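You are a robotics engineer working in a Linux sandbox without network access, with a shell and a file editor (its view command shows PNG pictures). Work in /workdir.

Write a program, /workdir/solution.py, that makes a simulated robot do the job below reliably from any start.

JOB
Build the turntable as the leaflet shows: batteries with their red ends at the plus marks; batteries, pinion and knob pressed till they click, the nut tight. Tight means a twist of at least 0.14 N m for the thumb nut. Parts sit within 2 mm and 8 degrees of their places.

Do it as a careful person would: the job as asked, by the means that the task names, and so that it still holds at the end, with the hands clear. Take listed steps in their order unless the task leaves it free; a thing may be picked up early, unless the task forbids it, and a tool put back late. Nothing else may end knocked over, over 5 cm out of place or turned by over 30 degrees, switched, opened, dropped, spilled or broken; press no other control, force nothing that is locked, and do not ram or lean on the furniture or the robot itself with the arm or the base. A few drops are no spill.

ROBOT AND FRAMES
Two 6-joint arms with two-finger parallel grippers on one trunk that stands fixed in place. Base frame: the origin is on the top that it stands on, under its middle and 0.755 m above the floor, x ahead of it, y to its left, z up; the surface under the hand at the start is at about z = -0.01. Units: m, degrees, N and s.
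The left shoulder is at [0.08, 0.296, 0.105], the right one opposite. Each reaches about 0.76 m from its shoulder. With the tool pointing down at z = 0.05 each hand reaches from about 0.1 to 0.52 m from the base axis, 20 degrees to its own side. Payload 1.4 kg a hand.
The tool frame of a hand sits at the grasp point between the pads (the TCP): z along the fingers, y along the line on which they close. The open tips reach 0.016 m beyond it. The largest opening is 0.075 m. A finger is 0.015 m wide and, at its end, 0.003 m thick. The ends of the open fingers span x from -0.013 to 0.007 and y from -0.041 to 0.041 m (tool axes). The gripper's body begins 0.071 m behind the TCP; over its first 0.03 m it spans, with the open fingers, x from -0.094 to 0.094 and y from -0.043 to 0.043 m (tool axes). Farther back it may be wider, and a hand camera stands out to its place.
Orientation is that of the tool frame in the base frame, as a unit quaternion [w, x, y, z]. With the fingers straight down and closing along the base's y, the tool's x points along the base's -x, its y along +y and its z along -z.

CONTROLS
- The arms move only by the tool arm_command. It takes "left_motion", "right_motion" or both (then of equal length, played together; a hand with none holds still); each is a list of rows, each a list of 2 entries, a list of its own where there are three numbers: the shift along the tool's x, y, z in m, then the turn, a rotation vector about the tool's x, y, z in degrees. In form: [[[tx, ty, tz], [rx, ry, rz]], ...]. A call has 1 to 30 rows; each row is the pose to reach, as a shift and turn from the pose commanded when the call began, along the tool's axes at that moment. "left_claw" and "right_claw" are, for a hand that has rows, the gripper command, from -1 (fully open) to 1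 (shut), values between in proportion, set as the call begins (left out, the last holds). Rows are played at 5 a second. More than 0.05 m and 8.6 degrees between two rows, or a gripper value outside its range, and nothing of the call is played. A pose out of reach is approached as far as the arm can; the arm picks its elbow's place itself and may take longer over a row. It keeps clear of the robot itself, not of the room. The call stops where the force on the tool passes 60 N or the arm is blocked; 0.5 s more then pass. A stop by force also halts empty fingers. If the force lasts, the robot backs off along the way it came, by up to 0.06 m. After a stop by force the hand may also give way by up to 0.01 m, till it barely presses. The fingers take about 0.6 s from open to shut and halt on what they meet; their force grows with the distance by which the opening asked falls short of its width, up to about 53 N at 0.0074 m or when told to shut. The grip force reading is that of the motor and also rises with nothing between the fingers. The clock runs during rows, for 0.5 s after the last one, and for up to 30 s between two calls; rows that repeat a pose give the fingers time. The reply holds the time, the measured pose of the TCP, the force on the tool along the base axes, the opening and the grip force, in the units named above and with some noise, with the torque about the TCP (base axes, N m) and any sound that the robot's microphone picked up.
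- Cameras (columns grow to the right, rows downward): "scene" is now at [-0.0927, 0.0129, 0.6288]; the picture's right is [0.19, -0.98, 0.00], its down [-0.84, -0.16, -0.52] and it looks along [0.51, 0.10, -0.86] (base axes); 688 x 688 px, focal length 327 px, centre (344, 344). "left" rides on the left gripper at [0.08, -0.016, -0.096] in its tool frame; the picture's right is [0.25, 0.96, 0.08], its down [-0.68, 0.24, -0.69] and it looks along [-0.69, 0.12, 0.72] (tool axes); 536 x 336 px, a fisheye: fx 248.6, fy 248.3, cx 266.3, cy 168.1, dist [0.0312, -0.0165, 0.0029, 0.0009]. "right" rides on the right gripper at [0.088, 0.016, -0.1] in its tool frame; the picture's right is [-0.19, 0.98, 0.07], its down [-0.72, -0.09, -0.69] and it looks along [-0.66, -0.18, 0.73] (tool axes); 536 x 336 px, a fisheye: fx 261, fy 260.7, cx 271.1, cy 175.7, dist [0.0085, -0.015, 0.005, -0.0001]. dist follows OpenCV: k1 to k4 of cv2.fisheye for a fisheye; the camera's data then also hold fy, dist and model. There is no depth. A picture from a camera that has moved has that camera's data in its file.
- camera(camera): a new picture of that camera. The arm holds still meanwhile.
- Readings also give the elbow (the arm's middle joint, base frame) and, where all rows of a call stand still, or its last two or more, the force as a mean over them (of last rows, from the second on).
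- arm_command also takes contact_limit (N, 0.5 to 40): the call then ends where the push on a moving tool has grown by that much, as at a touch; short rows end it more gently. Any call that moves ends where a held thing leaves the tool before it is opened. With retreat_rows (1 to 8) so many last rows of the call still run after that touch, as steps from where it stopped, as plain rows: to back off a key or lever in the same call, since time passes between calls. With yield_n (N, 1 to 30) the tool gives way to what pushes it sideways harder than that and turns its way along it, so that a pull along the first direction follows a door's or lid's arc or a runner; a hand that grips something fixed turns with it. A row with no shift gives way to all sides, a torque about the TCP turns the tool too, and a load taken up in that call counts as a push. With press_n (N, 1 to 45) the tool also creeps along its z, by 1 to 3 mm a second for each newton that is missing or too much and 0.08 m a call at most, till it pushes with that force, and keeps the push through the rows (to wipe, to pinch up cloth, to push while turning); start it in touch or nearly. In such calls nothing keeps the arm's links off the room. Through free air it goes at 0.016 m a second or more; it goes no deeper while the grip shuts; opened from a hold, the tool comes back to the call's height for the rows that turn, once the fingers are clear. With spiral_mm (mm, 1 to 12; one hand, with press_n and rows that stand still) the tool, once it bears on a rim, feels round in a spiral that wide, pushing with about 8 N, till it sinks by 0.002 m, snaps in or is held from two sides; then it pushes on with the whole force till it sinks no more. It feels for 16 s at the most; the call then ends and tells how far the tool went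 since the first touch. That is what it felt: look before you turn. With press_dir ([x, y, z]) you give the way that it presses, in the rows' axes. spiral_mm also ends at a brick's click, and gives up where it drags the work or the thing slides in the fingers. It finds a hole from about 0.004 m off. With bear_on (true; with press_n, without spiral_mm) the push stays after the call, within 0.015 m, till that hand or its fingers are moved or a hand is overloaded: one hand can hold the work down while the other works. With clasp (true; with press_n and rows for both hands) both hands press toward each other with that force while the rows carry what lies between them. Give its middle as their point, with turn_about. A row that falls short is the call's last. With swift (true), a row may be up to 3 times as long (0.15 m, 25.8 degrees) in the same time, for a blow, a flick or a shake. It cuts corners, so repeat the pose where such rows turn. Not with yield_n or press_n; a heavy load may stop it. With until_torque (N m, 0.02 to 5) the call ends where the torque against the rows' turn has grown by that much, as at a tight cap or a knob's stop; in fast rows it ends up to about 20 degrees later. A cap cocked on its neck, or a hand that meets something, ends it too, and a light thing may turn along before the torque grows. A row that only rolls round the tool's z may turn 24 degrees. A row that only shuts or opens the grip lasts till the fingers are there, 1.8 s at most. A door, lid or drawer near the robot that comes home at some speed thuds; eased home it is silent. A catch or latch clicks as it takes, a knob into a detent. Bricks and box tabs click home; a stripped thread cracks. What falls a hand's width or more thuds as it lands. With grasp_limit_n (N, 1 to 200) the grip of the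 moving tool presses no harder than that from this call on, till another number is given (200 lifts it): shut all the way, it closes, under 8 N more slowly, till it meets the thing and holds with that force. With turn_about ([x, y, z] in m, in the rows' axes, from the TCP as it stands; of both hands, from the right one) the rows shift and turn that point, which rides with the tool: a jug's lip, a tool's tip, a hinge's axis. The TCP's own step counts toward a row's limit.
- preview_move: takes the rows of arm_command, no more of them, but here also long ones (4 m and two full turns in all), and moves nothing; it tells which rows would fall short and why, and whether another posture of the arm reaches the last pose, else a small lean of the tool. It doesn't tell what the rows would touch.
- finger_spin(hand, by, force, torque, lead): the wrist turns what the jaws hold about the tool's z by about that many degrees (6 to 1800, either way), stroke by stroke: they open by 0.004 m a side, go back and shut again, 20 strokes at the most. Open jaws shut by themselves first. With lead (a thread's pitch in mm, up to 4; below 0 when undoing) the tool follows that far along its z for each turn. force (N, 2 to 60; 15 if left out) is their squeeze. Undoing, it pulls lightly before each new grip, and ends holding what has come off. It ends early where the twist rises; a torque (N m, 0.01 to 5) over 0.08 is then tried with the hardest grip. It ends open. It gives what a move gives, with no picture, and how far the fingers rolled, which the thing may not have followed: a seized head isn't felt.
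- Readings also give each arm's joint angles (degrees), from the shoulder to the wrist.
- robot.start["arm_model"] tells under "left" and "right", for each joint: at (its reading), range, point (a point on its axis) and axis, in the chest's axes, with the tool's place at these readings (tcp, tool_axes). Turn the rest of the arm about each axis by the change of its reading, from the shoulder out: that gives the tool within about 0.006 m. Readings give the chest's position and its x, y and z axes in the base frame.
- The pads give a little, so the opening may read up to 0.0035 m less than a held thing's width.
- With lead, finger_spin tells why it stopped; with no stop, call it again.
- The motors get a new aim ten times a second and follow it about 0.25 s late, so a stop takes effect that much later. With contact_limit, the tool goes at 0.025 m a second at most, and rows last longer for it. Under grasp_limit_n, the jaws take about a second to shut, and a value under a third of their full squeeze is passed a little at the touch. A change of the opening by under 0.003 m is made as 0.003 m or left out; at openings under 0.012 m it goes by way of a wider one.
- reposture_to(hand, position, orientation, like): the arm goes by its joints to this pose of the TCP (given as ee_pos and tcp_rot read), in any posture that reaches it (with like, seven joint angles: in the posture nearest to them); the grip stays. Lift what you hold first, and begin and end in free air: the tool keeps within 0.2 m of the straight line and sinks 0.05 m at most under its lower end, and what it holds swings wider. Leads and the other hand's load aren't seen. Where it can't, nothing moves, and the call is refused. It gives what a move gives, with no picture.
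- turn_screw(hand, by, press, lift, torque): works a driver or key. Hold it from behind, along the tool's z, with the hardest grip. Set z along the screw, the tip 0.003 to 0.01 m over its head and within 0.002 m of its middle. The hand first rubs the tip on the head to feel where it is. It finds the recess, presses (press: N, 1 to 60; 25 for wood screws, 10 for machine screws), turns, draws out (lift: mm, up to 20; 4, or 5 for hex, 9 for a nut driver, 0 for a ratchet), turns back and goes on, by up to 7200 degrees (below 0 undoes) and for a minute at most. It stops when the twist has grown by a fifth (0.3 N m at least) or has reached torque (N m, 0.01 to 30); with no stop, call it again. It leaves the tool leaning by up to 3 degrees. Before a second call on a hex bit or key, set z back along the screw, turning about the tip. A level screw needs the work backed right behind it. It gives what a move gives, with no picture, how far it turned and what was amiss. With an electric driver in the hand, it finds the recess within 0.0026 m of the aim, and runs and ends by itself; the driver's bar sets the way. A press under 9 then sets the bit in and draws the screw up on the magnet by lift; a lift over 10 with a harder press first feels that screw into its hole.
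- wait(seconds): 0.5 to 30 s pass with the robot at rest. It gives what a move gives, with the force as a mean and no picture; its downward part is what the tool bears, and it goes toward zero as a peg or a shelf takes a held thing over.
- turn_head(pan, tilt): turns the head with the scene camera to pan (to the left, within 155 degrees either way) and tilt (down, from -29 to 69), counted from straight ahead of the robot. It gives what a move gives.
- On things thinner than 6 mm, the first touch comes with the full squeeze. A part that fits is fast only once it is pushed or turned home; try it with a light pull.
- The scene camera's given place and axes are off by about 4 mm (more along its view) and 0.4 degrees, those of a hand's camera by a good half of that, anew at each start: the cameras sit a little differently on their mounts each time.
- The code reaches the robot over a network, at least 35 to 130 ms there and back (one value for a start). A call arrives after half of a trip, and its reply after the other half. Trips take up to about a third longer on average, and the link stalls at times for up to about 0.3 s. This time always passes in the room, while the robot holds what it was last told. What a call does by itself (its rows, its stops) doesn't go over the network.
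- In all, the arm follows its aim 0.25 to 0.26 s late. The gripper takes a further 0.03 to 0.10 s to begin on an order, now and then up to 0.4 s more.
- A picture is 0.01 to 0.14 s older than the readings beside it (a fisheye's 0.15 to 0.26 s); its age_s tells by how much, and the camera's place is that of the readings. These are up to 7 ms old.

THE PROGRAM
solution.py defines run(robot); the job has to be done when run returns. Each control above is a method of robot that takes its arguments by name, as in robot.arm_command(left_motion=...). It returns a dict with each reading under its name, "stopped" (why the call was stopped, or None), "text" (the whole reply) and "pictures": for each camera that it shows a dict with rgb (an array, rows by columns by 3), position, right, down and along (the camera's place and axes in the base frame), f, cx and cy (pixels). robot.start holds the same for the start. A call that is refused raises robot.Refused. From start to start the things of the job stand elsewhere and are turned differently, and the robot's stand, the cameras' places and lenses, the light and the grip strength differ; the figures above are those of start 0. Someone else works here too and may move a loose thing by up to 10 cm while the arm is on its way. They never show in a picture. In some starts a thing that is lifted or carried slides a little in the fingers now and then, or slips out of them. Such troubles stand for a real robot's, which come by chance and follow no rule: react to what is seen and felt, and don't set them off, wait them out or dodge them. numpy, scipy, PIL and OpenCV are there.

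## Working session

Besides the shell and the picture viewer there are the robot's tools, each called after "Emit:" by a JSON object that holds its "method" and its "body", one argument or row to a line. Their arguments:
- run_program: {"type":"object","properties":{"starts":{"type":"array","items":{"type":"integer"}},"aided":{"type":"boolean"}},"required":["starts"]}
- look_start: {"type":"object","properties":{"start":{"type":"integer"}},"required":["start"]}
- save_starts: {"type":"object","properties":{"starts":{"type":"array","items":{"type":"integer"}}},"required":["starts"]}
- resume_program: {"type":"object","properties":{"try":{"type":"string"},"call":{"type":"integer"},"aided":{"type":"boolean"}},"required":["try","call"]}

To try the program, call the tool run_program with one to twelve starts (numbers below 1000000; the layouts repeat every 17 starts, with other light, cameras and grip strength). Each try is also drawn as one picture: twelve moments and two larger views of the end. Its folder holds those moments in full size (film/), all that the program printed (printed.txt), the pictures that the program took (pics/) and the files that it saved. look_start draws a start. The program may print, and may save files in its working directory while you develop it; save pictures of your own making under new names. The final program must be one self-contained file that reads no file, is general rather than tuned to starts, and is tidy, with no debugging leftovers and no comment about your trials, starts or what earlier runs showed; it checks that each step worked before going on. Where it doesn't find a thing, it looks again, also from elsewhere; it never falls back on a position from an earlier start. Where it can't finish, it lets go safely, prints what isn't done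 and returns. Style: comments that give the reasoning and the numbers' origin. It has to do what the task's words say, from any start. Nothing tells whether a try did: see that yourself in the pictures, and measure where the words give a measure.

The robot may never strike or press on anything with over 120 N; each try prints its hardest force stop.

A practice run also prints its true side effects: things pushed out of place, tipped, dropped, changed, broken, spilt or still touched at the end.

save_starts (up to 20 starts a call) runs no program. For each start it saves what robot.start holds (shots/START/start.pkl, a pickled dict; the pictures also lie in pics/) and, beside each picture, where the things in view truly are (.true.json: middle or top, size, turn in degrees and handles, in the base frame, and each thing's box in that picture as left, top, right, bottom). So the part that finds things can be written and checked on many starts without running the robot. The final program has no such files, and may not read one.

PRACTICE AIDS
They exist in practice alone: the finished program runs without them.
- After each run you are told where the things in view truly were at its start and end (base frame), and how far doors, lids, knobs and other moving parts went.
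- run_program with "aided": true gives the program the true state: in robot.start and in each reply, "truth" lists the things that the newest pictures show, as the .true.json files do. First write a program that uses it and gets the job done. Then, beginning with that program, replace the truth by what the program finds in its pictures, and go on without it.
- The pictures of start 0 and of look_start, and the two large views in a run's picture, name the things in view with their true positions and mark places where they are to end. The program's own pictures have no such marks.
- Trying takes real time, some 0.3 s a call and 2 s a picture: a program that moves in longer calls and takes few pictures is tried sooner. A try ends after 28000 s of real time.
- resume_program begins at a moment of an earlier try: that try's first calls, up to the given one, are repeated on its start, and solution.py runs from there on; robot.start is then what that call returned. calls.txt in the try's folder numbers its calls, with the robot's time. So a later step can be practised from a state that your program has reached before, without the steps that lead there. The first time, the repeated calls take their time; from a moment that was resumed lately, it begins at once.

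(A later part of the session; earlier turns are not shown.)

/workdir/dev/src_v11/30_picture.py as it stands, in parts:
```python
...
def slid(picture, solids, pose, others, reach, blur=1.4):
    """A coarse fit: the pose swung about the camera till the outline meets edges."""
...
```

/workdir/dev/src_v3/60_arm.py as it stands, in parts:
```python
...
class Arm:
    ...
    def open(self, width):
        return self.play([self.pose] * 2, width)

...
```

```bash
cd /workdir; cat dev/hook.py; cat dev/off.py; cat dev/ov.py; for f in runs/04[6-9]_*/log.txt runs/05[0-5]_*/log.txt; do awk -v f=$f '/^  #[0-9]+ /{n=$1} /^slid/{s=$0; getline; print f, n, s, "|", $0}' $f; done | sed 's/runs.//;s/.log.txt//;s/  */ /g;s/\[ /[/g' > /tmp/slid.txt; wc -l /tmp/slid.txt; python - <<'E'
import re
for l in open('/tmp/slid.txt'):
    a,b=l.split('|')
    s=float(a.split()[3]); t=float(b.split()[-2])
    if abs(s-t)<0.005 and '[0. 0. 0. 0. 0. 0.]' in b.replace('-0.','0.'): print(l.strip()[:200])
E
```

```text
# dev harness: logging, call counting, checkpoints
import sys,pickle,time,os
np.set_printoptions(precision=2,suppress=True,linewidth=220)
_KNOWN=('t:','left_','right_','chest','left joints','right joints','head pan')
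class Spy:
    def __init__(s,robot,n=0):
        s.r=robot;s.start=robot.start;s.Refused=robot.Refused;s.n=n;s.truth=robot.start.get('truth');s.log=open('log.txt','w',buffering=1);s.t=0;s.last=robot.start;s.shots=open('shots.pk','wb')
    def __getattr__(s,name):
        f=getattr(s.r,name)
        def call(**kw):
            d=f(**kw);s.n+=1
            if name=='camera':
                s.truth=d.get('truth');p=dict(d['pictures'][kw['camera']]);p.update(cam=kw['camera'],n=s.n,truth=s.truth,read={k:v for k,v in s.last.items() if k not in('pictures','truth','text')});pickle.dump(p,s.shots);s.shots.flush()
                print(f'  #{s.n} camera {kw["camera"]}',file=s.log);return d
            if name=='preview_move': print(f'  #{s.n} preview',d['text'].replace('\n',' | ')[:300],file=s.log);return d
            s.last=d;s.t=d['t']
            side=kw.get('hand') or ('right' if 'right_motion' in kw else 'left');rows=kw.get(side+'_motion')
            o={k.replace(side+'_',''):(round(v,2) if isinstance(v,float) else np.round(v,2).tolist() if isinstance(v,list) else v) for k,v in kw.items() if 'motion' not in k}
            extra=' | '.join(l for l in d['text'].split('\n') if l and not l.startswith(_KNOWN) and not l.startswith('truth'))
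            print(f'  #{s.n} t{d["t"]} {side[0]} {name if not rows else len(rows)}',np.round(np.array(rows[-1][0])*1e3,1) if rows else '',o or '','->',np.array(d[side+'_ee_pos'])*1e3,'F',d[side+'_wrist_force'],'w',round(d[side+'_gripper_width']*1e3,1),d[side+'_gripper_force'],d['stopped'] or '',extra[:400],file=s.log)
            return d
        return call
def log(*a): print(*a,file=SPY.log)
def true_pose_of(t,kind):
    if kind is BATTERY: return shift(*t['centre'])@turn(z=t['yaw'])@turn(y=90)@shift(z=-.025)
    h={'motor':32,'pinion':12,'blue gear':14,'yellow gear':14,'red gear':17.5,'ball post':45.5,'platter':22,'speed knob':16,'thumb nut':15}[kind.name]
    return shift(*t['centre'])@turn(z=t['yaw'])@shift(z=-h/2e3)
def overlay(name,pic,bodies,others=(),centre=None,half=70,size=560):
    pts=[Outline(pic,b[0],b[1],[*others,*[c for c in bodies if c is not b]]).pixels for b in bodies]
    c=pic.pixels(np.array(centre));k=size/(2*half);M=np.array([[k,0,size/2-k*c[0]],[0,k,size/2-k*c[1]]])
    im=np.clip(cv2.warpAffine(pic.smooth,M,(size,size),flags=cv2.INTER_CUBIC)*255,0,255).astype(np.uint8)
    for px,col in zip(pts,[(0,255,0),(255,0,255),(0,255,255),(255,255,0)]*9):
        for p in px: cv2.circle(im,tuple(((p*k+M[:,2])*16).astype(int).tolist()),12,col,-1,cv2.LINE_AA,4)
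    im=np.ascontiguousarray(im[::-1,::-1]);cv2.putText(im,f'{SPY.n} {name}',(3,14),0,.5,(255,255,0),1)
    cv2.imwrite(f'o{SPY.n:04d}_{name.replace(" ","_")}.jpg',im[...,::-1])
def checkpoint(tag,job):
    for a in job.arms: a.robot=None
    pickle.dump(job,open(f'ck{SPY.n}.pkl','wb'))
    for a in job.arms: a.robot=SPY
    log('CHECKPOINT',tag,SPY.n,'t',SPY.t,'cpu',round(time.process_time()),time.strftime('%H:%M:%S'))
    if len(job.seats)<=OPT.get('left',-1): raise Halt('enough')
OPT={}
class Halt(Exception): pass
def on_trouble():
    OPT['troubles']=OPT.get('troubles',99)-1
    if OPT['troubles']<0: raise Halt('troubles')
def show(name,room,part,pose,pic):
    h=room.housing
    overlay(name+' '+part.kind.name,pic,[(part.kind.solids,pose)]+([(h.kind.solids,h.pose)] if length(pose[:2,3]-h.pose[:2,3])<.14 else []),[pic.hand,*[b for b in room.beside(part) if b[0] is not h.kind.solids]],apply(pose,part.kind.middle),240 if part.kind is PLATTER else 70)
def truth_of(room,part):
    c=[t for t in SPY.truth or [] if t['name']==part.kind.name]
    if c:
        t=min(c,key=lambda t:length(t['centre']-part.middle));h=[t for t in SPY.truth if t['name']=='turntable housing'];rel=''
        if h and length(np.array(t['centre'][:2])-h[0]['centre'][:2])<.15:
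            y=heading(room.housing.pose[:3,0]);rel=apply(inverse(shift(*h[0]['centre'][:2],h[0]['foot_top_z'][0])@turn(z=y)),[*t['centre'][:2],t['foot_top_z'][0]])*1e3
        log('TRUTH',t['name'],t['centre'],t['yaw'],t['tilt'],'belief-true',((part.middle-t['centre'])*1e3).round(1),'foot in housing',rel)
def dev_run(robot,ck=None,**opt):
    import traceback
    OPT.update(opt)
    try:
        if ck:
            r=spy(robot,int(ck.split('ck')[-1][:-4]));job=pickle.load(open('/workdir/runs/'+ck,'rb'))
            for a in job.arms: a.robot=r;a.note(r.start);a.aim=a.reading
            if 'fix' in opt: opt['fix'](job)
        else:
            job=Job(spy(robot));job.prepare()
        job.build();log('BUILT');print('built')
        for a in job.arms: a.park()
    except Exception as e:
        log(traceback.format_exc());print('ended',repr(e))
KINDS_BY_NAME={k.name:k for k in list(globals().values()) if isinstance(k,Kind)}
def _kind(n): return KINDS_BY_NAME[n]
Kind.__reduce__=lambda s:(_kind,(s.name,)) if KINDS_BY_NAME[s.name] is s else (Kind,(s.name,s.solids,s.width,s.top,s.depth))

def _block_state(s,d):
    s.__dict__.update(d);s.bounds=np.r_[s.planes,np.c_[np.eye(3),-s.high],np.c_[-np.eye(3),s.low]]
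Block.__setstate__=_block_state
Tube.mirrors=Block.mirrors=False
_ki=Kind.__init__;Kind.__init__=lambda s,*a:_ki(s,*a[:5]);Room.missed=[];Room.failed=[]
Part.visits=0;Seat.filled=False
def no_press():
    p=Arm.press
    Arm.press=lambda s,point,least,most: None if s.held and most>10 else p(s,point,least,most)
def only(*wanted):
    """fix for a first checkpoint used from the true start: build only the parts nearest to these (name, x, y)"""
    def fix(job):
        room=job.room;parts=[min((p for p in room.parts if n in p.kind.name),key=lambda p:length(p.middle[:2]*1e3-(x,y))) for n,x,y in wanted]
        seats=[]
        for p in parts: seats.append([s for s in job.seats if s.kind is p.kind and s not in seats][0])
        job.seats=seats;Room.loose=lambda s,kind:[p for p in s.parts if p.kind is kind and p.seat is None and (p in parts or p not in first)];first=list(room.parts)
    return fix
# offline helpers
import sys;sys.path.insert(0,'/workdir/dev')
import lib
from lib import *
class _S: log=open('/tmp/off.log','w',buffering=1);n=0;truth=None
lib.SPY=_S
def load(d,ck=None):
    f=sorted(glob.glob(d+'/ck*.pkl'),key=lambda f:int(f.split('ck')[-1][:-4]))[-1] if ck is None else f'{d}/ck{ck}.pkl'
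    st=pickle.load(open(f,'rb'));sh=shots(d+'/shots.pk');T={}
    for s in sh:
        for t in s['truth'] or []:
            k=(t['name'],)+tuple(np.round(t['centre'],3))
            if not any(o[0]==k[0] and length(np.array(o[1:])-k[1:])<.005 for o in T): T[k]=t
    A={a.side:a for a in st['arms']}
    for a in st['arms']: a.rest=a.lookout(40 if a.side=='left' else 0)
    return st,A,sh,list(T.values())
def named(T,n): return [t for t in T if t['name']==n]
def true_housing(T):
    h=named(T,'turntable housing')[0];l=named(T,'turntable leaflet')[0]
    yaw=heading(np.array(l['centre'])-h['centre'])-heading([.125,.3195])
    return shift(*h['centre'][:2],h['foot_top_z'][0])@turn(z=yaw)
def true_board(T): return true_housing(T)@shift(.05,-.043)
def dirs(n): return sorted(glob.glob(f'/workdir/runs/{n}_*'),key=lambda d:int(d.split('start')[1]))
def survey_data(d):
    st,A,sh,T=load(d);room=st['room'];room.parts=[room.board,Part(FEET,np.eye(4))]+[p for p in room.parts if p.kind.name in('housing','platter')]
    return st,A,room,T,[A[s['cam']].develop(s,s['read'][s['cam']+'_gripper_width']*1e3) for s in sh[2:]]
class Replay:
    """feeds recorded pictures back, for the steps up to the survey's end"""
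def rebuild(d):
    """calibration from the recorded shots of a run"""
    sh=shots(d+'/shots.pk');room=Room();arms=[]
    class R: start=None
    for side in('left','right'):
        s=[s for s in sh if s['cam']==side][0];R.start=dict(s['read'],pictures={side:s});a=Arm(R,side,room);arms.append(a)
        a.look=lambda a=a,s=s:a.develop(s,a.width);calibrate_mount(a);del a.look;a.robot=None
    arms[0].other,arms[1].other=arms[::-1];A={a.side:a for a in arms}
    S=[(A[s['cam']],s) for s in sh[2:16]];find_board(room,developed(S))
    for a in arms: balance_colours(a,developed(S,a))
    room.housing=find_big(room,HOUSING,developed(S));platter=find_big(room,PLATTER,developed(S));room.parts+=[room.housing,platter];sg=[]
    for i,s in enumerate(sh[16:38]):
        arm=A[s['cam']];part=platter if 10<=i<18 else room.housing;arm.reading=camera_pose(s)@inverse(arm.given_mount)
        fit=sight(room,part,arm.develop(s,75),spread(30,30,6,10),slide=40)
        if fit.support>.6 and fit.count>60:
            sg.append((arm,arm.reading,part,inverse(arm.pose)@fit.pose,np.linalg.inv(np.linalg.cholesky(fit.doubt+spread(1,1,.2,.2)))));solve_links(arms,sg)
    room.board.pose[2,3]=room.housing.pose[2,3];find_board(room,developed(S))
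    pickle.dump(dict(arms=arms,room=room),open(d+'/ck999.pkl','wb'))
def survey_set(d):
    """room with only the big parts, arms, truth and the pictures up to the survey's end"""
    d='/workdir/runs/'+d;f=sorted(glob.glob(d+'/ck*.pkl'),key=lambda f:int(f.split('ck')[-1][:-4]))
    st=pickle.load(open(f[0],'rb'));n=int(f[0].split('ck')[-1][:-4])
    if isinstance(st,dict): st=pickle.load(open(f[-1],'rb'));n=9999
    else:
        st=dict(room=st.room,arms=st.arms)
        for l in open(d+'/log.txt'):
            if l.startswith('  #'): n=int(l.split()[0][1:])
            if l.startswith('redness'): break
    sh=[s for s in shots(d+'/shots.pk') if s['n']<=n];T={}
    for s in sh:
        for t in s['truth'] or []:
            k=(t['name'],)+tuple(np.round(t['centre'],3))
            if not any(o[0]==k[0] and length(np.array(o[1:])-k[1:])<.005 for o in T): T[k]=t
    A={a.side:a for a in st['arms']};room=st['room']
    for a in st['arms']: a.rest=a.lookout(40 if a.side=='left' else 0)
    room.parts=[room.board,Part(FEET,np.eye(4))]+[p for p in room.parts if p.kind.name in('housing','platter')]
    return st,room,list(T.values()),[A[s['cam']].develop(s,s['read'][s['cam']+'_gripper_width']*1e3) for s in sh[2:]]
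# ov.py run from to [pattern] ... : montage of overlays
import sys,glob,cv2,numpy as np
a=sys.argv[1:];size=int(a.pop(0));ims=[]
while a:
    r,lo,hi=a[:3];a=a[3:];seen=set()
    for f in sorted(glob.glob(f'/workdir/runs/{r}/o*.jpg')):
        n=int(f.split('/o')[-1][:4])
        if int(lo)<=n<=int(hi): ims.append(cv2.resize(cv2.imread(f),(size,size),interpolation=cv2.INTER_AREA))
c=1300//size
while len(ims)%c: ims.append(0*ims[0])
cv2.imwrite('/tmp/a.png',np.vstack([np.hstack(ims[k:k+c]) for k in range(0,len(ims),c)]))
1999 /tmp/slid.txt
047_start45 #547 slid? 0.76 82 [0.38 0.05 -3.68 -0.18 1.35 0.17] | load battery [20.38 0.63 28.8 ] [-0.88 0. -0.48] [0. 0. 0. 0. 0. 0.] 0.76 82
047_start46 #360 slid? 0.92 86 [-2.65 -0.51 -1.91 -0.24 1.15 0. ] | load battery [25.13 -0.14 8.51] [-1. 0.01 0.02] [0. 0. 0. 0. 0. 0.] 0.92 86
047_start46 #533 slid? 0.76 79 [2.78 -0.35 2.06 0.12 0.56 -0. ] | load battery [17.85 0.03 19.81] [-0.97 -0. -0.25] [0. 0. 0. 0. 0. 0.] 0.76 79
047_start46 #2662 slid? 0.51 57 [4.12 -0.11 -4.86 -0.19 -3.83 -0.2 ] | load ball post [-23.11 0.14 9.47] [1. 0. 0.05] [0. 0. 0. 0. 0. 0.] 0.51 57
047_start52 #1663 slid? 0.81 58 [-2.13 0.82 -0.85 0.25 1.53 0.01] | load battery [22.29 0.82 10.09] [-1. -0. 0.02] [0. 0. 0. 0. 0. 0.] 0.81 58
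047_start52 #1999 slid? 0.64 56 [-1.75 -0.02 -0.3 -0.07 5.99 -0.01] | load ball post [3.25 0.2 39.36] [-0.1 -0. -0.99] [0. 0. 0. 0. 0. 0.] 0.64 56
047_start52 #2219 slid? 1.0 36 [0.92 -0.05 0.15 -0.04 -4.79 -0. ] | load speed knob [5.91 -0.05 21. ] [-0.51 0. -0.86] [0. 0. 0. 0. 0. 0.] 1.0 36
047_start55 #744 slid? 0.82 99 [-2.19 0.34 -3.18 0.04 1.15 0.01] | load battery [24.51 -0.15 -2.64] [-0.86 -0. 0.51] [0. 0. 0. 0. 0. 0.] 0.82 99
047_start55 #1215 slid? 0.69 32 [1.58 0.14 0.41 0.05 -2.55 0. ] | load ball post [-1.67 -0.01 38.26] [0.05 -0. -1. ] [0. 0. 0. 0. 0. 0.] 0.69 32
047_start56 #1050 slid? 0.86 57 [-0.47 0.19 -1.41 -0.07 3.94 0. ] | load motor [-0.97 0.54 28.37] [-0.07 0. -1. ] [0. 0. 0. 0. 0. 0.] 0.86 57
047_start57 #1921 slid? 0.5 30 [-2.43 1.19 -0.18 0.32 2.72 0.26] | load ball post [2.18 1.04 38.42] [-0.04 -0.01 -1. ] [0. 0. 0. 0. 0. 0.] 0.5 30
047_start58 #445 slid? 0.57 79 [0.39 0.27 -0.4 0.04 -6.01 0.03] | load battery [-24.37 -0.33 11.54] [1. -0.01 0.1 ] [0. 0. 0. 0. 0. 0.] 0.57 79
047_start77 #889 slid? 0.74 34 [-0.78 0.19 0.32 0.04 3.27 0.04] | load pinion [2.05 0.27 20.44] [-0.26 -0. -0.96] [0. 0. 0. 0. 0. 0.] 0.74 34
047_start77 #905 slid? 0.86 35 [-0.7 -0.03 0.3 0. 2.17 0.01] | load pinion [4.59 0.04 17.31] [-0.3 -0. -0.95] [0. 0. 0. 0. 0. 0.] 0.86 35
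047_start77 #1128 slid? 0.59 49 [1.06 0.27 1.44 0.01 -3.68 0. ] | load ball post [-2.85 0.2 36.86] [0.06 0. -1. ] [0. 0. 0. 0. 0. 0.] 0.59 49
050_start62 #170 slid? 0.93 108 [-4.28 -0.35 -2.11 -0.01 2.95 0.01] | load battery [25.04 -0.05 7.21] [-1. 0. 0.05] [0. 0. 0. 0. 0. 0.] 0.93 108
050_start62 #393 slid? 0.71 35 [-0.98 0.12 0.12 -0.01 -0.14 0. ] | load pinion [0.17 0.21 18.53] [0. 0. -1.] [0. 0. 0. 0. 0. 0.] 0.71 35
050_start62 #492 slid? 0.63 209 [0.44 0.01 -3.81 0.03 -1.31 0. ] | load red gear [-0.93 0.2 29.21] [0.02 -0. -1. ] [0. 0. 0. 0. 0. 0.] 0.63 209
050_start62 #595 slid? 0.46 39 [-1.82 0.7 0.57 0.15 0.53 0.18] | load ball post [0.48 0.93 39.43] [-0.01 -0. -1. ] [0. 0. 0. 0. 0. 0.] 0.46 39
050_start63 #311 slid? 0.89 44 [-0.65 0.22 -0.01 0. 3.66 0. ] | load motor [0.25 0.45 26.79] [-0.06 0. -1. ] [0. 0. 0. 0. 0. 0.] 0.89 44
050_start63 #814 slid? 0.71 55 [5.62 0.06 -0.7 -0.15 -8.72 0.01] | load ball post [-27.23 0.14 33.24] [0.79 0. -0.62] [0. 0. 0. 0. 0. 0.] 0.71 55
050_start65 #318 slid? 0.97 62 [-3.57 -0.03 2.25 0.03 6.18 -0. ] | load motor [3.03 0.65 26.37] [-0.11 -0. -0.99] [0. 0. 0. 0. 0. 0.] 0.97 62
050_start65 #564 slid? 0.74 34 [1.25 0.08 0.08 -0.01 -3.27 -0. ] | load ball post [-1.82 -0.04 38.41] [0.05 -0. -1. ] [0. 0. 0. 0. 0. 0.] 0.74 34
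050_start66 #226 slid? 0.75 79 [-3.78 -0.43 3.43 0.23 2.68 -0.12] | load battery [5.62 -0.93 7.39] [-0.9 -0.01 0.43] [0. 0. 0. 0. 0. 0.] 0.75 79
050_start66 #318 slid? 0.84 64 [-1.4 -0.14 -1.39 0. 4.76 -0. ] | load motor [1.54 0.21 28.95] [-0.09 -0. -1. ] [0. 0. 0. 0. 0. 0.] 0.84 64
050_start66 #541 slid? 0.54 59 [1.11 0.04 1.88 0.17 -2.82 0. ] | load ball post [-0.65 0.14 36.84] [0.05 -0. -1. ] [0. 0. 0. 0. 0. 0.] 0.54 59
050_start72 #662 slid? 0.59 34 [1.59 -0. 0.63 0.01 -3.56 -0. ] | load ball post [-3.02 -0.1 36.6 ] [0.07 -0. -1. ] [0. 0. 0. 0. 0. 0.] 0.59 34
050_start72 #851 slid? 0.91 45 [-0.64 -1.01 -2.23 -0.05 -4.36 0.01] | load thumb nut [-7.44 -0.55 25. ] [0.57 0. -0.82] [0. 0. 0. 0. 0. 0.] 0.91 45
050_start75 #458 slid? 0.92 91 [4.99 -0.76 -3.1 -0.03 -3.57 0.12] | load battery [40.52 -0.17 29.75] [-0.95 -0. -0.32] [0. 0. 0. 0. 0. 0.] 0.92 91
050_start75 #501 slid? 0.86 90 [-0.23 -0.04 5.67 0.13 7.64 -0.1 ] | load battery [-7.61 0.17 13.78] [0.96 -0. 0.27] [0. 0. 0. 0. 0. 0.] 0.86 90
050_start75 #679 slid? 0.83 30 [0.49 0.11 2.04 0.01 -5.13 -0. ] | load pinion [-0.05 0.3 17.09] [0.09 -0. -1. ] [0. 0. 0. 0. 0. 0.] 0.83 30
050_start75 #875 slid? 0.53 36 [1.51 -0.04 0.52 0.03 -3.34 0. ] | load ball post [-1.75 0.12 37.63] [0.06 -0. -1. ] [0. 0. 0. 0. 0. 0.] 0.53 36
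050_start75 #912 slid? 0.62 42 [2.25 -0.12 -0.03 -0.08 -3.63 -0.02] | load ball post [-4.22 -0.01 38.8 ] [0.07 0. -1. ] [0. 0. 0. 0. 0. 0.] 0.62 42
051_start166 #263 slid? 0.41 101 [-1.92 -7.73 7.58 -1.12 3.73 2.67] | load battery [-3.86 -7.53 14.07] [0.98 0.02 0.21] [0. 0. 0. 0. 0. 0.] 0.41 101
051_start166 #340 slid? 0.87 53 [-0.59 0.17 -0.07 -0.09 2.91 -0. ] | load motor [0.88 0.51 27.66] [-0.06 0. -1. ] [0. 0. 0. 0. 0. 0.] 0.87 53
051_start166 #367 slid? 0.8 30 [-1.28 0.58 0.58 0.01 3.62 0. ] | load pinion [0.45 0.36 19.39] [-0.06 -0. -1. ] [0. 0. 0. 0. 0. 0.] 0.8 30
051_start166 #379 slid? 0.9 30 [-0.53 0.2 -0.07 -0.01 4.43 0. ] | load pinion [0.99 0.51 19.5 ] [-0.14 0. -0.99] [0. 0. 0. 0. 0. 0.] 0.9 30
051_start166 #450 slid? 0.83 112 [-1.77 0.01 2.08 -0.01 1.21 0. ] | load yellow gear [3.55 0.26 22.08] [-0.04 0. -1. ] [0. 0. 0. 0. 0. 0.] 0.83 112
051_start166 #647 slid? 0.86 49 [1.78 0.1 -1.14 0.05 -3.03 -0. ] | load ball post [-23.79 -0.11 34.35] [0.76 -0. -0.65] [0. 0. 0. 0. 0. 0.] 0.86 49
051_start182 #278 slid? 0.59 68 [-3.41 0.68 1.42 0.09 2.99 0. ] | load battery [22. 0.74 8.85] [-1. -0. 0.05] [0. 0. 0. 0. 0. 0.] 0.59 68
051_start182 #696 slid? 0.6 45 [-0.28 0.39 1.03 -0.02 0.98 0. ] | load ball post [-0.3 0.45 36.39] [-0.01 0. -1. ] [0. 0. 0. 0. 0. 0.] 0.6 45
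051_start19 #256 slid? 0.94 105 [-0.39 0.08 -5.55 0.35 1.83 -0.04] | load battery [40.34 -0.35 29.23] [-0.93 -0. -0.36] [0. 0. 0. 0. 0. 0.] 0.94 105
051_start19 #633 slid? 0.64 50 [-1.44 -0.12 -0.64 -0.06 2.88 -0.01] | load ball post [1.72 0.09 39.43] [-0.05 0. -1. ] [0. 0. 0. 0. 0. 0.] 0.64 50
051_start19 #787 slid? 0.81 59 [-4.18 0.36 1.23 0.03 5.47 -0.08] | load thumb nut [-5. 0.06 26.35] [0.43 -0. -0.9 ] [0. 0. 0. 0. 0. 0.] 0.81 59
051_start199 #892 slid? 0.81 58 [-5.69 -1.2 4.11 -0.48 5.34 -0.28] | load thumb nut [-6.96 -1.05 26.76] [0.44 0.01 -0.9 ] [0. 0. 0. 0. 0. 0.] 0.81 58
051_start25 #173 slid? 0.97 119 [-7.12 0.32 -4.75 0.4 10.09 -0.17] | load battery [47.28 0.2 15.97] [-1. -0.01 -0.08] [0. 0. 0. 0. 0. 0.] 0.97 119
051_start25 #242 slid? 0.98 98 [-1.72 -0.12 5.02 -0.27 4.43 0.19] | load battery [-6.01 -0.48 12.24] [0.91 0. 0.42] [0. 0. 0. 0. 0. 0.] 0.98 98
051_start27 #336 slid? 0.85 75 [3.3 0.88 1.87 0.07 -0.89 -0.03] | load motor [-3.97 0.48 27.04] [0.01 -0. -1. ] [0. 0. 0. 0. 0. 0.] 0.85 75
051_start27 #445 slid? 0.81 129 [-2.01 -0.03 2.56 -0.09 3.45 0. ] | load blue gear [0.91 0.03 19.92] [-0.06 0. -1. ] [0. 0. 0. 0. 0. 0.] 0.81 129
051_start27 #621 slid? 0.52 44 [-2.25 1.74 -0.45 0.42 3.13 0.38] | load ball post [1.64 1.59 38.63] [-0.05 -0.01 -1. ] [0. 0. 0. 0. 0. 0.] 0.52 44
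051_start79 #617 slid? 0.57 40 [1.72 -0.02 0.05 0.01 -3.28 -0. ] | load ball post [-2.7 0.07 39.98] [0.06 0. -1. ] [0. 0. 0. 0. 0. 0.] 0.57 40
052_start35 #814 slid? 1.0 31 [-0.15 0.03 0.79 -0.02 -4.61 -0. ] | load speed knob [6.35 -0.32 19.6 ] [-0.52 0. -0.85] [0. 0. 0. 0. 0. 0.] 1.0 31
052_start50 #608 slid? 0.63 43 [-2.03 -0.23 -2.27 0.1 3.32 -0.01] | load ball post [1.37 -0.09 40.41] [-0.06 -0. -1. ] [0. 0. 0. 0. 0. 0.] 0.63 43
052_start50 #901 slid? 0.93 27 [1.54 0.28 -2.59 -0. 0.15 -0. ] | load speed knob [-0.38 -0.07 19.11] [-0. 0. -1.] [0. 0. 0. 0. 0. 0.] 0.93 27
053_start206 #401 slid? 0.79 121 [-1.85 -0.07 3.05 -0.03 3.18 0.03] | load blue gear [2.49 0.19 20.64] [-0.06 0. -1. ] [0. 0. 0. 0. 0. 0.] 0.79 121
053_start208 #263 slid? 0.97 94 [-1.16 -0.18 1.71 0. -0.49 0. ] | load battery [-7.27 -0.39 8.35] [0.86 -0. 0.51] [0. 0. 0. 0. 0. 0.] 0.97 94
053_start208 #832 slid? 0.91 47 [-0.33 0.32 -0.75 -0.02 -3.44 0.01] | load thumb nut [-7.93 -0.07 22.44] [0.56 0. -0.83] [0. 0. 0. 0. 0. 0.] 0.91 47
053_start211 #286 slid? 0.94 101 [-7.55 -0.1 0.25 -0.04 9.87 -0. ] | load battery [38.99 -0.01 16.32] [-1. 0. -0.09] [0. 0. 0. 0. 0. 0.] 0.94 101
053_start211 #587 slid? 0.58 195 [0.52 0.01 -3.56 -0.22 -1.01 -0.03] | load red gear [-1.14 -0. 28.99] [0.03 0. -1. ] [0. 0. 0. 0. 0. 0.] 0.58 195
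053_start212 #268 slid? 0.96 100 [-1.59 -0.15 10.19 -0.66 6.62 0.03] | load battery [-6.15 -0.33 12.57] [0.91 0.01 0.41] [0. 0. 0. 0. 0. 0.] 0.96 100
053_start212 #405 slid? 0.87 54 [0.11 0.19 -1.01 0.03 2.51 0. ] | load motor [-2.53 0.41 29.44] [-0.04 0. -1. ] [0. 0. 0. 0. 0. 0.] 0.87 54
053_start212 #682 slid? 0.48 40 [4.72 0.86 5.3 0.47 1.16 -0.2 ] | load ball post [-5.05 0.79 33.13] [-0.01 -0.01 -1. ] [0. 0. 0. 0. 0. 0.] 0.48 40
053_start213 #253 slid? 0.67 82 [-2.86 0.31 -1.08 0.15 2.82 -0. ] | load battery [23.19 0.46 7.95] [-1. -0. 0.05] [0. 0. 0. 0. 0. 0.] 0.67 82
053_start213 #523 slid? 0.62 39 [0.65 0.16 0.26 0.15 -1.98 0. ] | load ball post [-1.15 0.18 38.37] [0.04 -0. -1. ] [0. 0. 0. 0. 0. 0.] 0.62 39
053_start215 #269 slid? 0.75 63 [-2.04 0.58 -0.68 0.1 2.23 -0. ] | load battery [23.51 0.76 8.07] [-1. -0. 0.05] [0. 0. 0. 0. 0. 0.] 0.75 63
055_start200 #748 slid? 0.48 50 [-2. -1.44 -1.13 -0.49 -0.33 0.23] | load ball post [-21.09 -1.54 36.86] [0.69 0.01 -0.72] [0. 0. 0. 0. 0. 0.] 0.48 50
055_start200 #784 slid? 0.61 36 [2.99 0.07 -0.37 0.01 -5.05 0. ] | load ball post [-2.67 0.07 39.41] [0.09 -0. -1. ] [0. 0. 0. 0. 0. 0.] 0.61 36
055_start200 #902 slid? 1.0 26 [-3.05 0.2 0.14 0.02 6.88 0. ] | load speed knob [-11.4 0.14 8.69] [0.96 -0. 0.28] [0. 0. 0. 0. 0. 0.] 1.0 26
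055_start201 #348 slid? 0.93 86 [-2.46 -0.1 1.58 -0.12 6.05 0. ] | load motor [2.63 0.26 23.75] [-0.1 0. -0.99] [0. 0. 0. 0. 0. 0.] 0.93 86
055_start202 #239 slid? 0.93 97 [-3.02 -0.19 5.16 -0.42 7.5 0.22] | load battery [-5.85 -0.64 14.46] [0.99 0. 0.13] [0. 0. 0. 0. 0. 0.] 0.93 97
055_start202 #655 slid? 0.85 276 [-0.1 -1.52 -2.56 -0.59 -0.78 -0.02] | load platter [-2.16 -0.34 28.77] [0.01 0. -1. ] [0. 0. 0. 0. 0. 0.] 0.85 276
055_start216 #279 slid? 0.88 82 [-1.67 0.96 -0.48 0.54 1.83 -0.01] | load battery [24.65 0.74 8.14] [-1. -0.01 0.04] [0. 0. 0. 0. 0. 0.] 0.88 82
055_start216 #552 slid? 0.6 40 [1.25 -0.05 0.93 -0. -3.23 -0. ] | load ball post [-1.93 0.02 36.55] [0.06 0. -1. ] [0. 0. 0. 0. 0. 0.] 0.6 40
055_start216 #703 slid? 0.53 60 [2.15 -0.48 0.05 -0.29 -4.64 0.05] | load ball post [-22.1 -1.09 34.15] [0.74 0.01 -0.68] [0. 0. 0. 0. 0. 0.] 0.53 60
055_start216 #706 slid? 0.73 56 [3.8 3.52 -3.42 1.08 -2.55 -0.1 ] | load ball post [-27.12 2.35 33.77] [0.77 -0.01 -0.64] [0. 0. 0. 0. 0. 0.] 0.73 56
055_start216 #848 slid? 0.97 34 [1.26 -0.53 -1.18 -0.06 -4.07 -0. ] | load speed knob [-4.52 -0.31 22.98] [0.28 0. -0.96] [0. 0. 0. 0. 0. 0.] 0.97 34
055_start224 #322 slid? 0.86 81 [-1.93 -0.12 3.12 0.02 0.01 0.02] | load motor [0.82 0.26 22.87] [-0.01 0. -1. ] [0. 0. 0. 0. 0. 0.] 0.86 81
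055_start224 #401 slid? 0.59 44 [-9.8 2.87 -3.18 0.91 4.1 0.79] | load pinion [4.9 3.14 28.13] [0.14 -0.02 -0.99] [0. 0. 0. 0. 0. 0.] 0.59 44
055_start224 #421 slid? 0.75 36 [9.74 2.48 5.66 1.03 -3.99 0.12] | load pinion [-3.96 5.64 21.09] [0.21 -0.03 -0.98] [0. 0. 0. 0. 0. 0.] 0.75 36
055_start224 #466 slid? 0.79 29 [-0.04 0.1 0.51 0.01 1.15 -0. ] | load pinion [0.15 -0.14 20.79] [-0.03 -0. -1. ] [0. 0. 0. 0. 0. 0.] 0.79 29
055_start228 #221 slid? 0.84 88 [-2.59 -0.39 -1.56 -0.16 0.08 0.05] | load battery [-26.65 0.03 15.27] [1. 0. 0.] [0. 0. 0. 0. 0. 0.] 0.84 88
055_start228 #298 slid? 0.86 102 [-5.52 0.16 -0.74 0.05 8.08 0. ] | load battery [38.99 0.2 17.37] [-0.99 -0. -0.12] [0. 0. 0. 0. 0. 0.] 0.86 102
055_start228 #458 slid? 0.74 31 [-0.72 0.39 0.87 0.01 1.39 0. ] | load pinion [-0.11 0.41 17.36] [-0.02 -0. -1. ] [0. 0. 0. 0. 0. 0.] 0.74 31
```

```bash
cd /workdir; cat src/30_picture*; dev/lg 055_start224 395 440 200
```

```text
# ----------------------------------------------------------------------------
# Pictures, and fitting a solid model to the edges in them.
# ----------------------------------------------------------------------------

def likeness(colours, wanted, hue_spread=0.3, shade_spread=0.6):
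    """From 1 for the same colour down to 0. The spreads are relative to the brightness."""
    colours, wanted = np.maximum(colours, 0) + 0.06, np.float32(wanted) + np.full(3, 0.06, np.float32)
    seen, due = (each @ np.full((3, 1), 1 / 3, np.float32) for each in (colours, wanted))
    hue, shade = length(colours / seen - wanted / due), np.log(seen / due)[..., 0]
    return np.exp(-(shade / shade_spread) ** 2 - (hue / hue_spread) ** 2)


def edge_field(image):
    """Slopes as squared complex numbers: with its angle doubled, an edge is the same whichever side is brighter."""
    down, right = np.gradient(np.log(image + 0.1), axis=(0, 1))
    return ((right + 1j * down) ** 2).sum(-1)


class Picture:
    """A hand camera's picture with its lens, the camera's pose and the hand's (solids, pose)."""

    def __init__(self, data, pose, gains, hand):
        self.pose, self.eye, self.hand = pose, pose[:3, 3], hand
        self.smooth = cv2.GaussianBlur(np.float32(data["rgb"] * (gains / 255)), (0, 0), 0.7)
        self.focal = np.array([data["f"], data["fy"]])
        self.centre = np.array([data["cx"], data["cy"]])
        self.dist = np.r_[np.asarray(data["dist"])[::-1], 1.0]
        self.size = np.array(self.smooth.shape[1::-1])

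    def pixels(self, points):
        points = (points - self.eye) @ self.pose[:3, :3]
        off_axis = np.maximum(length(points[..., :2]), 1e-12)
        angle = np.arctan2(off_axis, points[..., 2])
        scale = angle * np.polyval(self.dist, angle * angle) / off_axis
        return points[..., :2] * scale[..., None] * self.focal + self.centre

    def rays(self, pixels):
        flat = (pixels - self.centre) / self.focal
        angle = radius = np.maximum(length(flat), 1e-12)
        for _ in range(5):
            angle = radius / np.polyval(self.dist, angle * angle)
        rays = np.concatenate([flat * (np.sin(angle) / radius)[..., None], np.cos(angle)[..., None]], -1)
        return rays @ self.pose[:3, :3].T

    def shows(self, pixels, margin=4):
        """Whether pixels lie in the frame and in the lens's image circle (radius 275 px)."""
        return (((pixels > margin) & (pixels < self.size - 1 - margin)).all(-1)
                & (length(pixels - self.centre) < 265 - margin))

    def clear(self):
        """An image that is 1 where the room shows, and 0 on and near the fingers."""
        pixels = np.mgrid[2:self.size[0]:4, 2:self.size[1]:4].T
        depth, _ = cast_rays([self.hand], self.eye, self.rays(pixels).reshape(-1, 3))
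        clear = np.isinf(depth).reshape(pixels.shape[:2]) & self.shows(pixels, 0)
        return cv2.resize(cv2.erode(np.float32(clear), None, borderValue=0), self.size)

    def standing_out(self):
        """An image that is near 1 where the colour differs from that of its surroundings."""
        small = np.uint8(255 * self.smooth[2::4, 2::4].clip(0, 1))
        return 1 - likeness(self.smooth, cv2.resize(cv2.medianBlur(small, 25), self.size) / np.float32(255), 0.2, 0.35)

    def roundness(self, radius):
        """An image that is high where edges run round a pixel at about this radius (px), whatever the colours."""
        edges = edge_field(self.smooth)
        edges /= abs(edges) + 0.02 ** 2
        y, x = np.mgrid[:2 * int(1.5 * radius) + 1, :2 * int(1.5 * radius) + 1] - int(1.5 * radius)
        ring = np.exp(-(6 * np.hypot(x, y) / radius - 6) ** 2 + 2j * np.arctan2(y, x))
        score = (cv2.filter2D(edges.real, -1, ring.real) + cv2.filter2D(edges.imag, -1, ring.imag)) / abs(ring).sum()
        return cv2.dilate(score.clip(0) ** 2, np.ones((7, 7)))

    def sample(self, pixels, image=None):
        """The image at a two-dimensional array of pixels."""
        return cv2.remap(self.smooth if image is None else image, pixels.astype(np.float32), None,
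                         cv2.INTER_CUBIC, borderMode=cv2.BORDER_REPLICATE)

    def colours_at(self, points):
        return self.sample(self.pixels(points)[None])[0]

    def sees(self, points):
        """Whether points lie in the frame, clear of the fingers."""
        return self.sample(self.pixels(points)[None], self.clear)[0] > 0.5


class Outline:
    """The visible edges of a body in a picture, with the colours expected on either side."""

    def __init__(self, picture, solids, pose, others=(), step_px=3.0):
        self.picture = picture
        eye = apply(inverse(pose), picture.eye)
        spacing = step_px * length(eye) / picture.focal[0]
        parts = [(*solid.outline(eye, spacing), solid.mirrors) for solid in solids if solid.outlined]
        points, tangents = (np.vstack([part[k] for part in parts]) for k in (0, 1))
        mirrors = np.concatenate([np.full(len(part[0]), part[2]) for part in parts])
        pixels = picture.pixels(apply(pose, points))
        along = picture.pixels(apply(pose, points + 0.1 * MM * tangents)) - pixels
        normals = unit(along)[:, ::-1] * [1, -1]
        keep = picture.shows(pixels)
        points, pixels, normals, mirrors = points[keep], pixels[keep], normals[keep], mirrors[keep]

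        # Rays just beside the edge tell whether it is hidden. Rays 2.2 px off tell
        # whether another edge lies so near that the blur would merge the two.
        offsets = np.array([-2.2, -0.2, 0.2, 2.2])
        rays = picture.rays(pixels + offsets[:, None, None] * normals)
        depth, colours = cast_rays([(solids, pose), *others], picture.eye, rays.reshape(-1, 3))
        depth, colours = depth.reshape(4, -1), colours.reshape(4, -1, 3)
        behind = np.minimum(depth[1], depth[2]) - length(apply(pose, points) - picture.eye)
        known = np.nan_to_num(colours, nan=5.0)
        changes = np.diff(known, axis=0)
        sizes = np.minimum(length(changes), 0.7)
        alike = (changes * changes[1]).sum(-1) > 0
        clutter = (sizes * np.where(alike, 2.0, 0.7))[[0, 2]].max(0)
        # A ray that grazes a steep wall meets it some millimetres before the edge.
        keep = (behind > -8 * MM) & (sizes[1] > 0.15) & (clutter < sizes[1])
        self.points, self.pixels, self.normals = points[keep], pixels[keep], normals[keep]
        colours[:, mirrors] = np.nan  # bright metal may mirror anything from the dark hand to the lamp
        self.before, self.after = colours[1, keep], colours[2, keep]

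    def strengths(self, reach):
        """How strongly the colour changes as expected, every half pixel along each normal."""
        offsets = np.arange(-reach - 2, reach + 2.25, 0.5)
        strip = self.picture.sample(self.pixels[:, None] + offsets[:, None] * self.normals[:, None])
        # Where the model doesn't know the background, the picture supplies it.
        before = np.where(np.isnan(self.before[:, None]), strip[:, :-8], self.before[:, None])
        after = np.where(np.isnan(self.after[:, None]), strip[:, 8:], self.after[:, None])
        slope = strip[:, 5:-3] - strip[:, 3:-5]
        agreement = (unit(slope) * unit(after - before)).sum(-1)
        return offsets[4:-4], length(slope) * np.clip(0.5 + agreement, 0, 1)

    def matches(self, reach):
        """The three strongest edges across each point: their offsets in px and strengths."""
        offsets, strength = self.strengths(reach)
        left, middle, right = strength[:, :-2], strength[:, 1:-1], strength[:, 2:]
        peaks = np.where((middle > left) & (middle >= right), middle, 0)
        fine = offsets[1:-1] + 0.25 * (right - left) / np.maximum(2 * middle - left - right, 1e-6)
        best = np.argsort(-peaks, axis=1)[:, :3]
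        return np.take_along_axis(fine, best, 1), np.take_along_axis(peaks, best, 1)

    def best_slide(self, reach, blur):
        """The shift, within reach px, that lays the outline on the strongest edges."""
        pixels = self.pixels.round().astype(int)
        low, high = pixels.min(0), pixels.max(0)
        crop = self.picture.sample(np.mgrid[low[0] - reach:high[0] + reach + 1, low[1] - reach:high[1] + reach + 1].T)
        down, right = np.gradient(cv2.GaussianBlur(crop, (0, 0), blur) * blur, axis=(0, 1))
        score = np.zeros((2 * reach + 1, 2 * reach + 1))
        for (u, v), normal, change in zip(pixels - low, self.normals, self.after - self.before):
            window = np.s_[v:v + 2 * reach + 1, u:u + 2 * reach + 1]
            slope = normal[0] * right[window] + normal[1] * down[window]
            score += np.tanh((length(slope) if np.isnan(change[0]) else slope @ change) / 0.08)
        return np.array(np.unravel_index(score.argmax(), score.shape))[::-1] - reach

    def moves(self, pose):
        """How far each point lies along its normal when the body has this pose (px)."""
        return ((self.picture.pixels(apply(pose, self.points)) - self.pixels) * self.normals).sum(1)

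    def jacobian(self, pose):
        here = self.moves(pose)
        return np.array([(self.moves(nudged(pose, 0.01 * axis)) - here) / 0.01 for axis in np.eye(6)]).T


class Fit:
    """A body's pose, fitted to the edges of one picture.

    doubt is the covariance of a pose (mm and degrees, as in nudged). support is
    the share of the outline's points that lie on an edge, and count their number.
    weakest is that share for the worst direction: a long shadow has sides, but no ends.
    """

    def __init__(self, picture, solids, guess, doubt, others=(), reaches=(8, 4, 2.5), start=None):
        self.pose = guess if start is None else start
        self.support, self.weakest, self.count, self.doubt = 0.0, 0.0, 0, doubt
        prior = np.linalg.inv(doubt)
        for reach in reaches:
            outline = Outline(picture, solids, self.pose, others)
            if len(outline.points) < 8:
                return
            found, strength = outline.matches(reach)
            # Slopes under 0.015 a pixel are grain; from 0.06 on an edge counts in full.
            trust = np.clip((strength - 0.015) / 0.045, 0, 1) * strength / (strength[:, :1] + 1e-6)
            jacobian = outline.jacobian(self.pose)
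            rows = np.arange(len(found))
            for scale in np.geomspace(reach / 2, max(0.5, reach / 6), 5):
                errors = found - outline.moves(self.pose)[:, None]
                likely = trust / (1 + (errors / scale) ** 2) ** 2
                error, weight = errors[rows, likely.argmax(1)], likely.max(1)
                # Neighbouring points err together, so each counts as if 2 * scale px off.
                weighted = jacobian.T * weight / (2 * scale) ** 2
                self.doubt = np.linalg.inv(weighted @ jacobian + prior)
                pull = weighted @ error + prior @ difference(self.pose, guess)
                self.pose = nudged(self.pose, self.doubt @ pull)
        on_edge = (trust * (abs(found - outline.moves(self.pose)[:, None]) < 1.0)).max(1)
        facing = (outline.normals @ circle(8)[:4, :2].T) ** 2 + 1e-6
        self.count, self.support = len(found), (on_edge > 0.15).mean()
        self.weakest = (on_edge @ facing / facing.sum(0)).min()


def slid(picture, solids, pose, others, reach, blur=1.4):
    """A coarse fit: the pose swung about the camera till the outline meets edges."""
    outline = Outline(picture, solids, pose, others, step_px=4.0)
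    if len(outline.points) < 8:
        return pose
    middle = np.median(outline.pixels, axis=0)
    before, after = picture.rays(middle), picture.rays(middle + outline.best_slide(reach, blur))
    return about(picture.eye, swing(before, after)) @ pose

 #395 t598.3 l 4 [-3.8 0.6 41.7] -> [345.4 205.4 76.9] F [-0.8, -0.2, 1.0] w 12.0 53.6 
 #396 t600.9 l 10 [-3.8 -0.7 11.4] -> [347.5 204.8 65.9] F [0.3, 0.1, 0.6] w 12.0 53.5 
housing [-0.88 -1.11 0.55 -0.04 -0.07 -0.26] 0.76 991
slid? 0.39 33 [0.81 0.05 -0.47 -0.02 -1.62 0. ]
load pinion [-3.86 0.11 22.96] [0.21 -0. -0.98] [0.15 0.11 0.13 0. 0.05 0. ] 0.39 31
PECK hover [1.4 1.85 4.9 ]
 #398 t603.7 l 10 [-1.2 -2.3 6.8] -> [345.3 203.7 59.2] F [-0.1, 0.0, 0.4] w 12.0 53.7 
 #399 t604.7 l 2 [-0.6 -0. 2.4] -> [345.4 203.2 56.9] F [1.2, 0.5, 1.0] w 12.0 54.4 
 #400 t605.6 l 2 [-0.6 -0. 2.4] -> [345.6 203.2 56. ] F [0.7, 0.1, 2.1] w 12.0 54.1 
housing [0.19 -0.09 -0.2 0.03 0.02 -0.03] 0.77 1013
slid? 0.59 44 [-9.8 2.87 -3.18 0.91 4.1 0.79]
load pinion [4.9 3.14 28.13] [0.14 -0.02 -0.99] [0. 0. 0. 0. 0. 0.] 0.59 44
PECK [0. 0.] [-8.01 7.71 -8.46] 1.6 [0.7 0.1 2.1]
 #402 t606.9 l 2 [0.4 0. -1.6] -> [345.6 203.2 56.1] F [-1.0, 0.4, 1.3] w 12.0 54.5 
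 #403 t607.8 l 2 [-5.5 -1.5 1.2] -> [346. 202.4 55.9] F [-1.6, 1.8, 1.4] w 12.0 53.8 
 #404 t608.8 l 2 [-5.3 -1.3 1.2] -> [347.1 200.5 55.9] F [-1.3, 2.0, 2.2] w 12.0 53.9 
housing [0.35 -0.84 -0.24 -0.13 -0.14 0. ] 0.74 1001
slid? 0.61 44 [0.89 0.02 -0.79 -0.05 -2.7 0.04]
load pinion [4.37 3.09 28.11] [0.14 -0.02 -0.99] [0.52 -0.06 -0.05 -0.01 -0.06 0. ] 0.5 46
LOWER [-6.83 5.38 0.89] 4.8 [-1.3 2. 2.2]
 #406 t610.0 l 2 [1.3 0. -4.6] -> [350. 198.8 56.2] F [-1.3, 1.2, 0.2] w 12.0 53.8 
 #407 t611.2 l 3 [-12.2 -0.3 9.2] -> [352.5 197. 54.7] F [2.4, -0.7, 6.3] w 12.0 53.8 
 #408 t612.4 l 3 [-10.3 -0. 11.4] -> [352.7 197. 53.9] F [1.3, -0.6, 11.4] w 12.0 54.2 
 #409 t613.5 l 3 [-11.2 -0.2 10.4] -> [353. 196.6 53.3] F [1.3, 0.0, 17.2] w 12.0 54.1 
 #410 t614.7 l 3 [-10.5 -0.1 10.4] -> [353.1 196.8 52.7] F [0.8, 0.5, 21.9] w 12.0 53.8 
 #411 t615.8 l 3 [-10.2 -0.3 10.5] -> [353.3 196. 52.1] F [-0.9, 0.5, 27.7] w 12.0 54.0 
 #412 t617.0 l 3 [-9.4 0.2 10.6] -> [353.7 195.9 51.6] F [0.3, 1.2, 31.1] w 12.0 54.1 
 #413 t618.1 l 3 [-8.9 -0.2 10.6] -> [362.8 192.4 38.8] F [-2.1, 0.9, 30.8] w 12.0 54.5 
 #414 t619.5 l 4 [-1.1 -0.6 22.1] -> [360.1 193.2 33.9] F [-0.3, 0.0, 41.0] w 12.0 53.7 
 #415 t620.9 l 4 [-8. 0.2 15. ] -> [360.6 193.1 33.2] F [-3.6, 2.9, 46.9] w 12.0 54.1 
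 #416 t622.3 l 3 [-6.9 -0.1 10.5] -> [354.2 198.8 44.7] F [-0.6, -0.7, 1.3] w 11.6 54.4 stopped in row 3 (left hand): the arm was blocked (hand on something outside); the commanded pose is now the mea
TROUBLE stopped in row 3 (left hand): the arm was blocked (hand on something outside); the commanded pose is now the measured one
 #417 t623.6 l 4 [8. 0.5 -39.2] -> [359.5 195.8 69.9] F [0.2, 0.1, -1.5] w 11.6 54.0 stops so far: 1
 #418 t624.8 l 3 [0. 0. 0.] {'claw': 1.0} -> [359.6 195.9 69.8] F [-0.1, 0.9, -0.4] w 11.6 54.3 stops so far: 1
 #419 preview every row is in reach
release 0.2 [-73.11 39.15 78.74 70.38 -0.92 0.16]
 #420 t629.0 l 14 [71.9 -297.7 11.5] -> [163.9 -38.2 71.7] F [-1.0, 1.6, -0.7] w 11.6 54.4 stops so far: 1
slid? 0.75 36 [9.74 2.48 5.66 1.03 -3.99 0.12]
load pinion [-3.96 5.64 21.09] [0.21 -0.03 -0.98] [0. 0. 0. 0. 0. 0.] 0.75 36
 #422 t630.3 l 3 [4.6 -5.3 34.8] -> [156.7 -31.8 41.3] F [0.4, 1.2, 0.6] w 11.6 53.9 stops so far: 1
 #423 t631.2 l 2 [-2.3 0.3 18.4] -> [155.1 -29.4 21.9] F [-0.1, 2.1, 0.8] w 11.6 54.0 stops so far: 1
 #424 t632.2 l 2 [-0.6 0.1 2.4] -> [155.5 -29.8 20.1] F [-0.2, 0.2, -0.9] w 11.6 54.5 stops so far: 1
 #425 t633.2 l 2 [-0.6 0.1 2.4] -> [155.2 -30. 17.5] F [-0.9, 0.4, 0.5] w 11.6 53.9 stops so far: 1
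 #426 t634.1 l 2 [-0.6 0.1 2.4] -> [155.2 -29.9 14.2] F [0.1, -0.1, 0.8] w 11.6 54.4 stops so far: 1
 #427 t635.1 l 2 [-0.6 0.1 2.4] -> [155. -30.1 13.9] F [0.4, -0.2, 1.4] w 12.0 54.2 stops so far: 1
 #428 t636.1 l 2 [0.5 -0.1 -2.2] -> [154.9 -30.1 14. ] F [0.8, -0.2, 1.1] w 12.0 54.5 stops so far: 1
down [-1.3 0.22 1.19]
 #429 t637.4 l 3 [0. 0. 0.] {'claw': 0.28} -> [154.4 -30.5 14.4] F [-0.4, 1.9, 0.8] w 26.8 0.1 stops so far: 1
 #430 t638.8 l 4 [10.5 -1.5 -43.8] -> [154.5 -29.4 52.5] F [-0.4, 0.1, -0.8] w 26.8 0.0 stops so far: 1
NOTE refit 0.72 0.77
loose pinion [-5.87 4.33 -1.42] [-0.89 1.23 -0.24] 0.72 46 mark 0.62
CHECKPOINT pinion 431 t 638.8 cpu 117 11:49:59
 #432 preview every row is in reach
plan pinion [152.96 -25.54 -5.93] 1 2.3 [[153.0, -25.0, -12.0], (0, 0.0, 8.0), [346.0, 203.0, 27.0]]
first grasp 0.0 z [-0.02 0.02 -1. ] y [0.95 0.31 -0.02] 27
 #433 t640.6 l 3 [9.9 50.1 -14.4] {'claw': 0.28} -> [198.9 -10.6 70.7] F [0.9, -1.6, 1.3] w 26.8 0.0 stops so far: 1
loose pinion [-0.63 -0.85 -0.14] [-0.01 0.09 -0.03] 0.76 45 mark 0.66
 #435 t642.0 l 3 [-2.4 -47.2 23.4] -> [157. -24.6 52.6] F [0.6, -0.6, 1.4] w 26.8 0.1 stops so far: 1
NOTE refit 0.68 0.7
loose pinion [0.57 -0.67 1.01] [0.07 -0.2 -0.03] 0.68 47 mark 0.62
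cramp 0.0 0.0 1.7
 #437 t643.4 l 3 [-1.5 -2.9 29.4] -> [153.5 -28.2 22.2] F [0.1, 0.0, 1.1] w 26.8 0.0 stops so far: 1
 #438 t644.3 l 2 [1.6 1.1 -0.7] -> [153.9 -25.9 20.8] F [-1.0, 4.1, -0.1] w 26.8 0.1 stops so far: 1
 #439 t645.3 l 2 [-0.4 0. -2.2] -> [154.3 -26. 21.2] F [0.6, 0.0, 0.3] w 26.8 0.0 stops so far: 1
 #440 t646.2 l 2 [-0.7 -0.3 8.8] -> [154.4 -26.7 14.4] F [0.7, -1.2, -0.4] w 26.8 0.0 stops so far: 1
```

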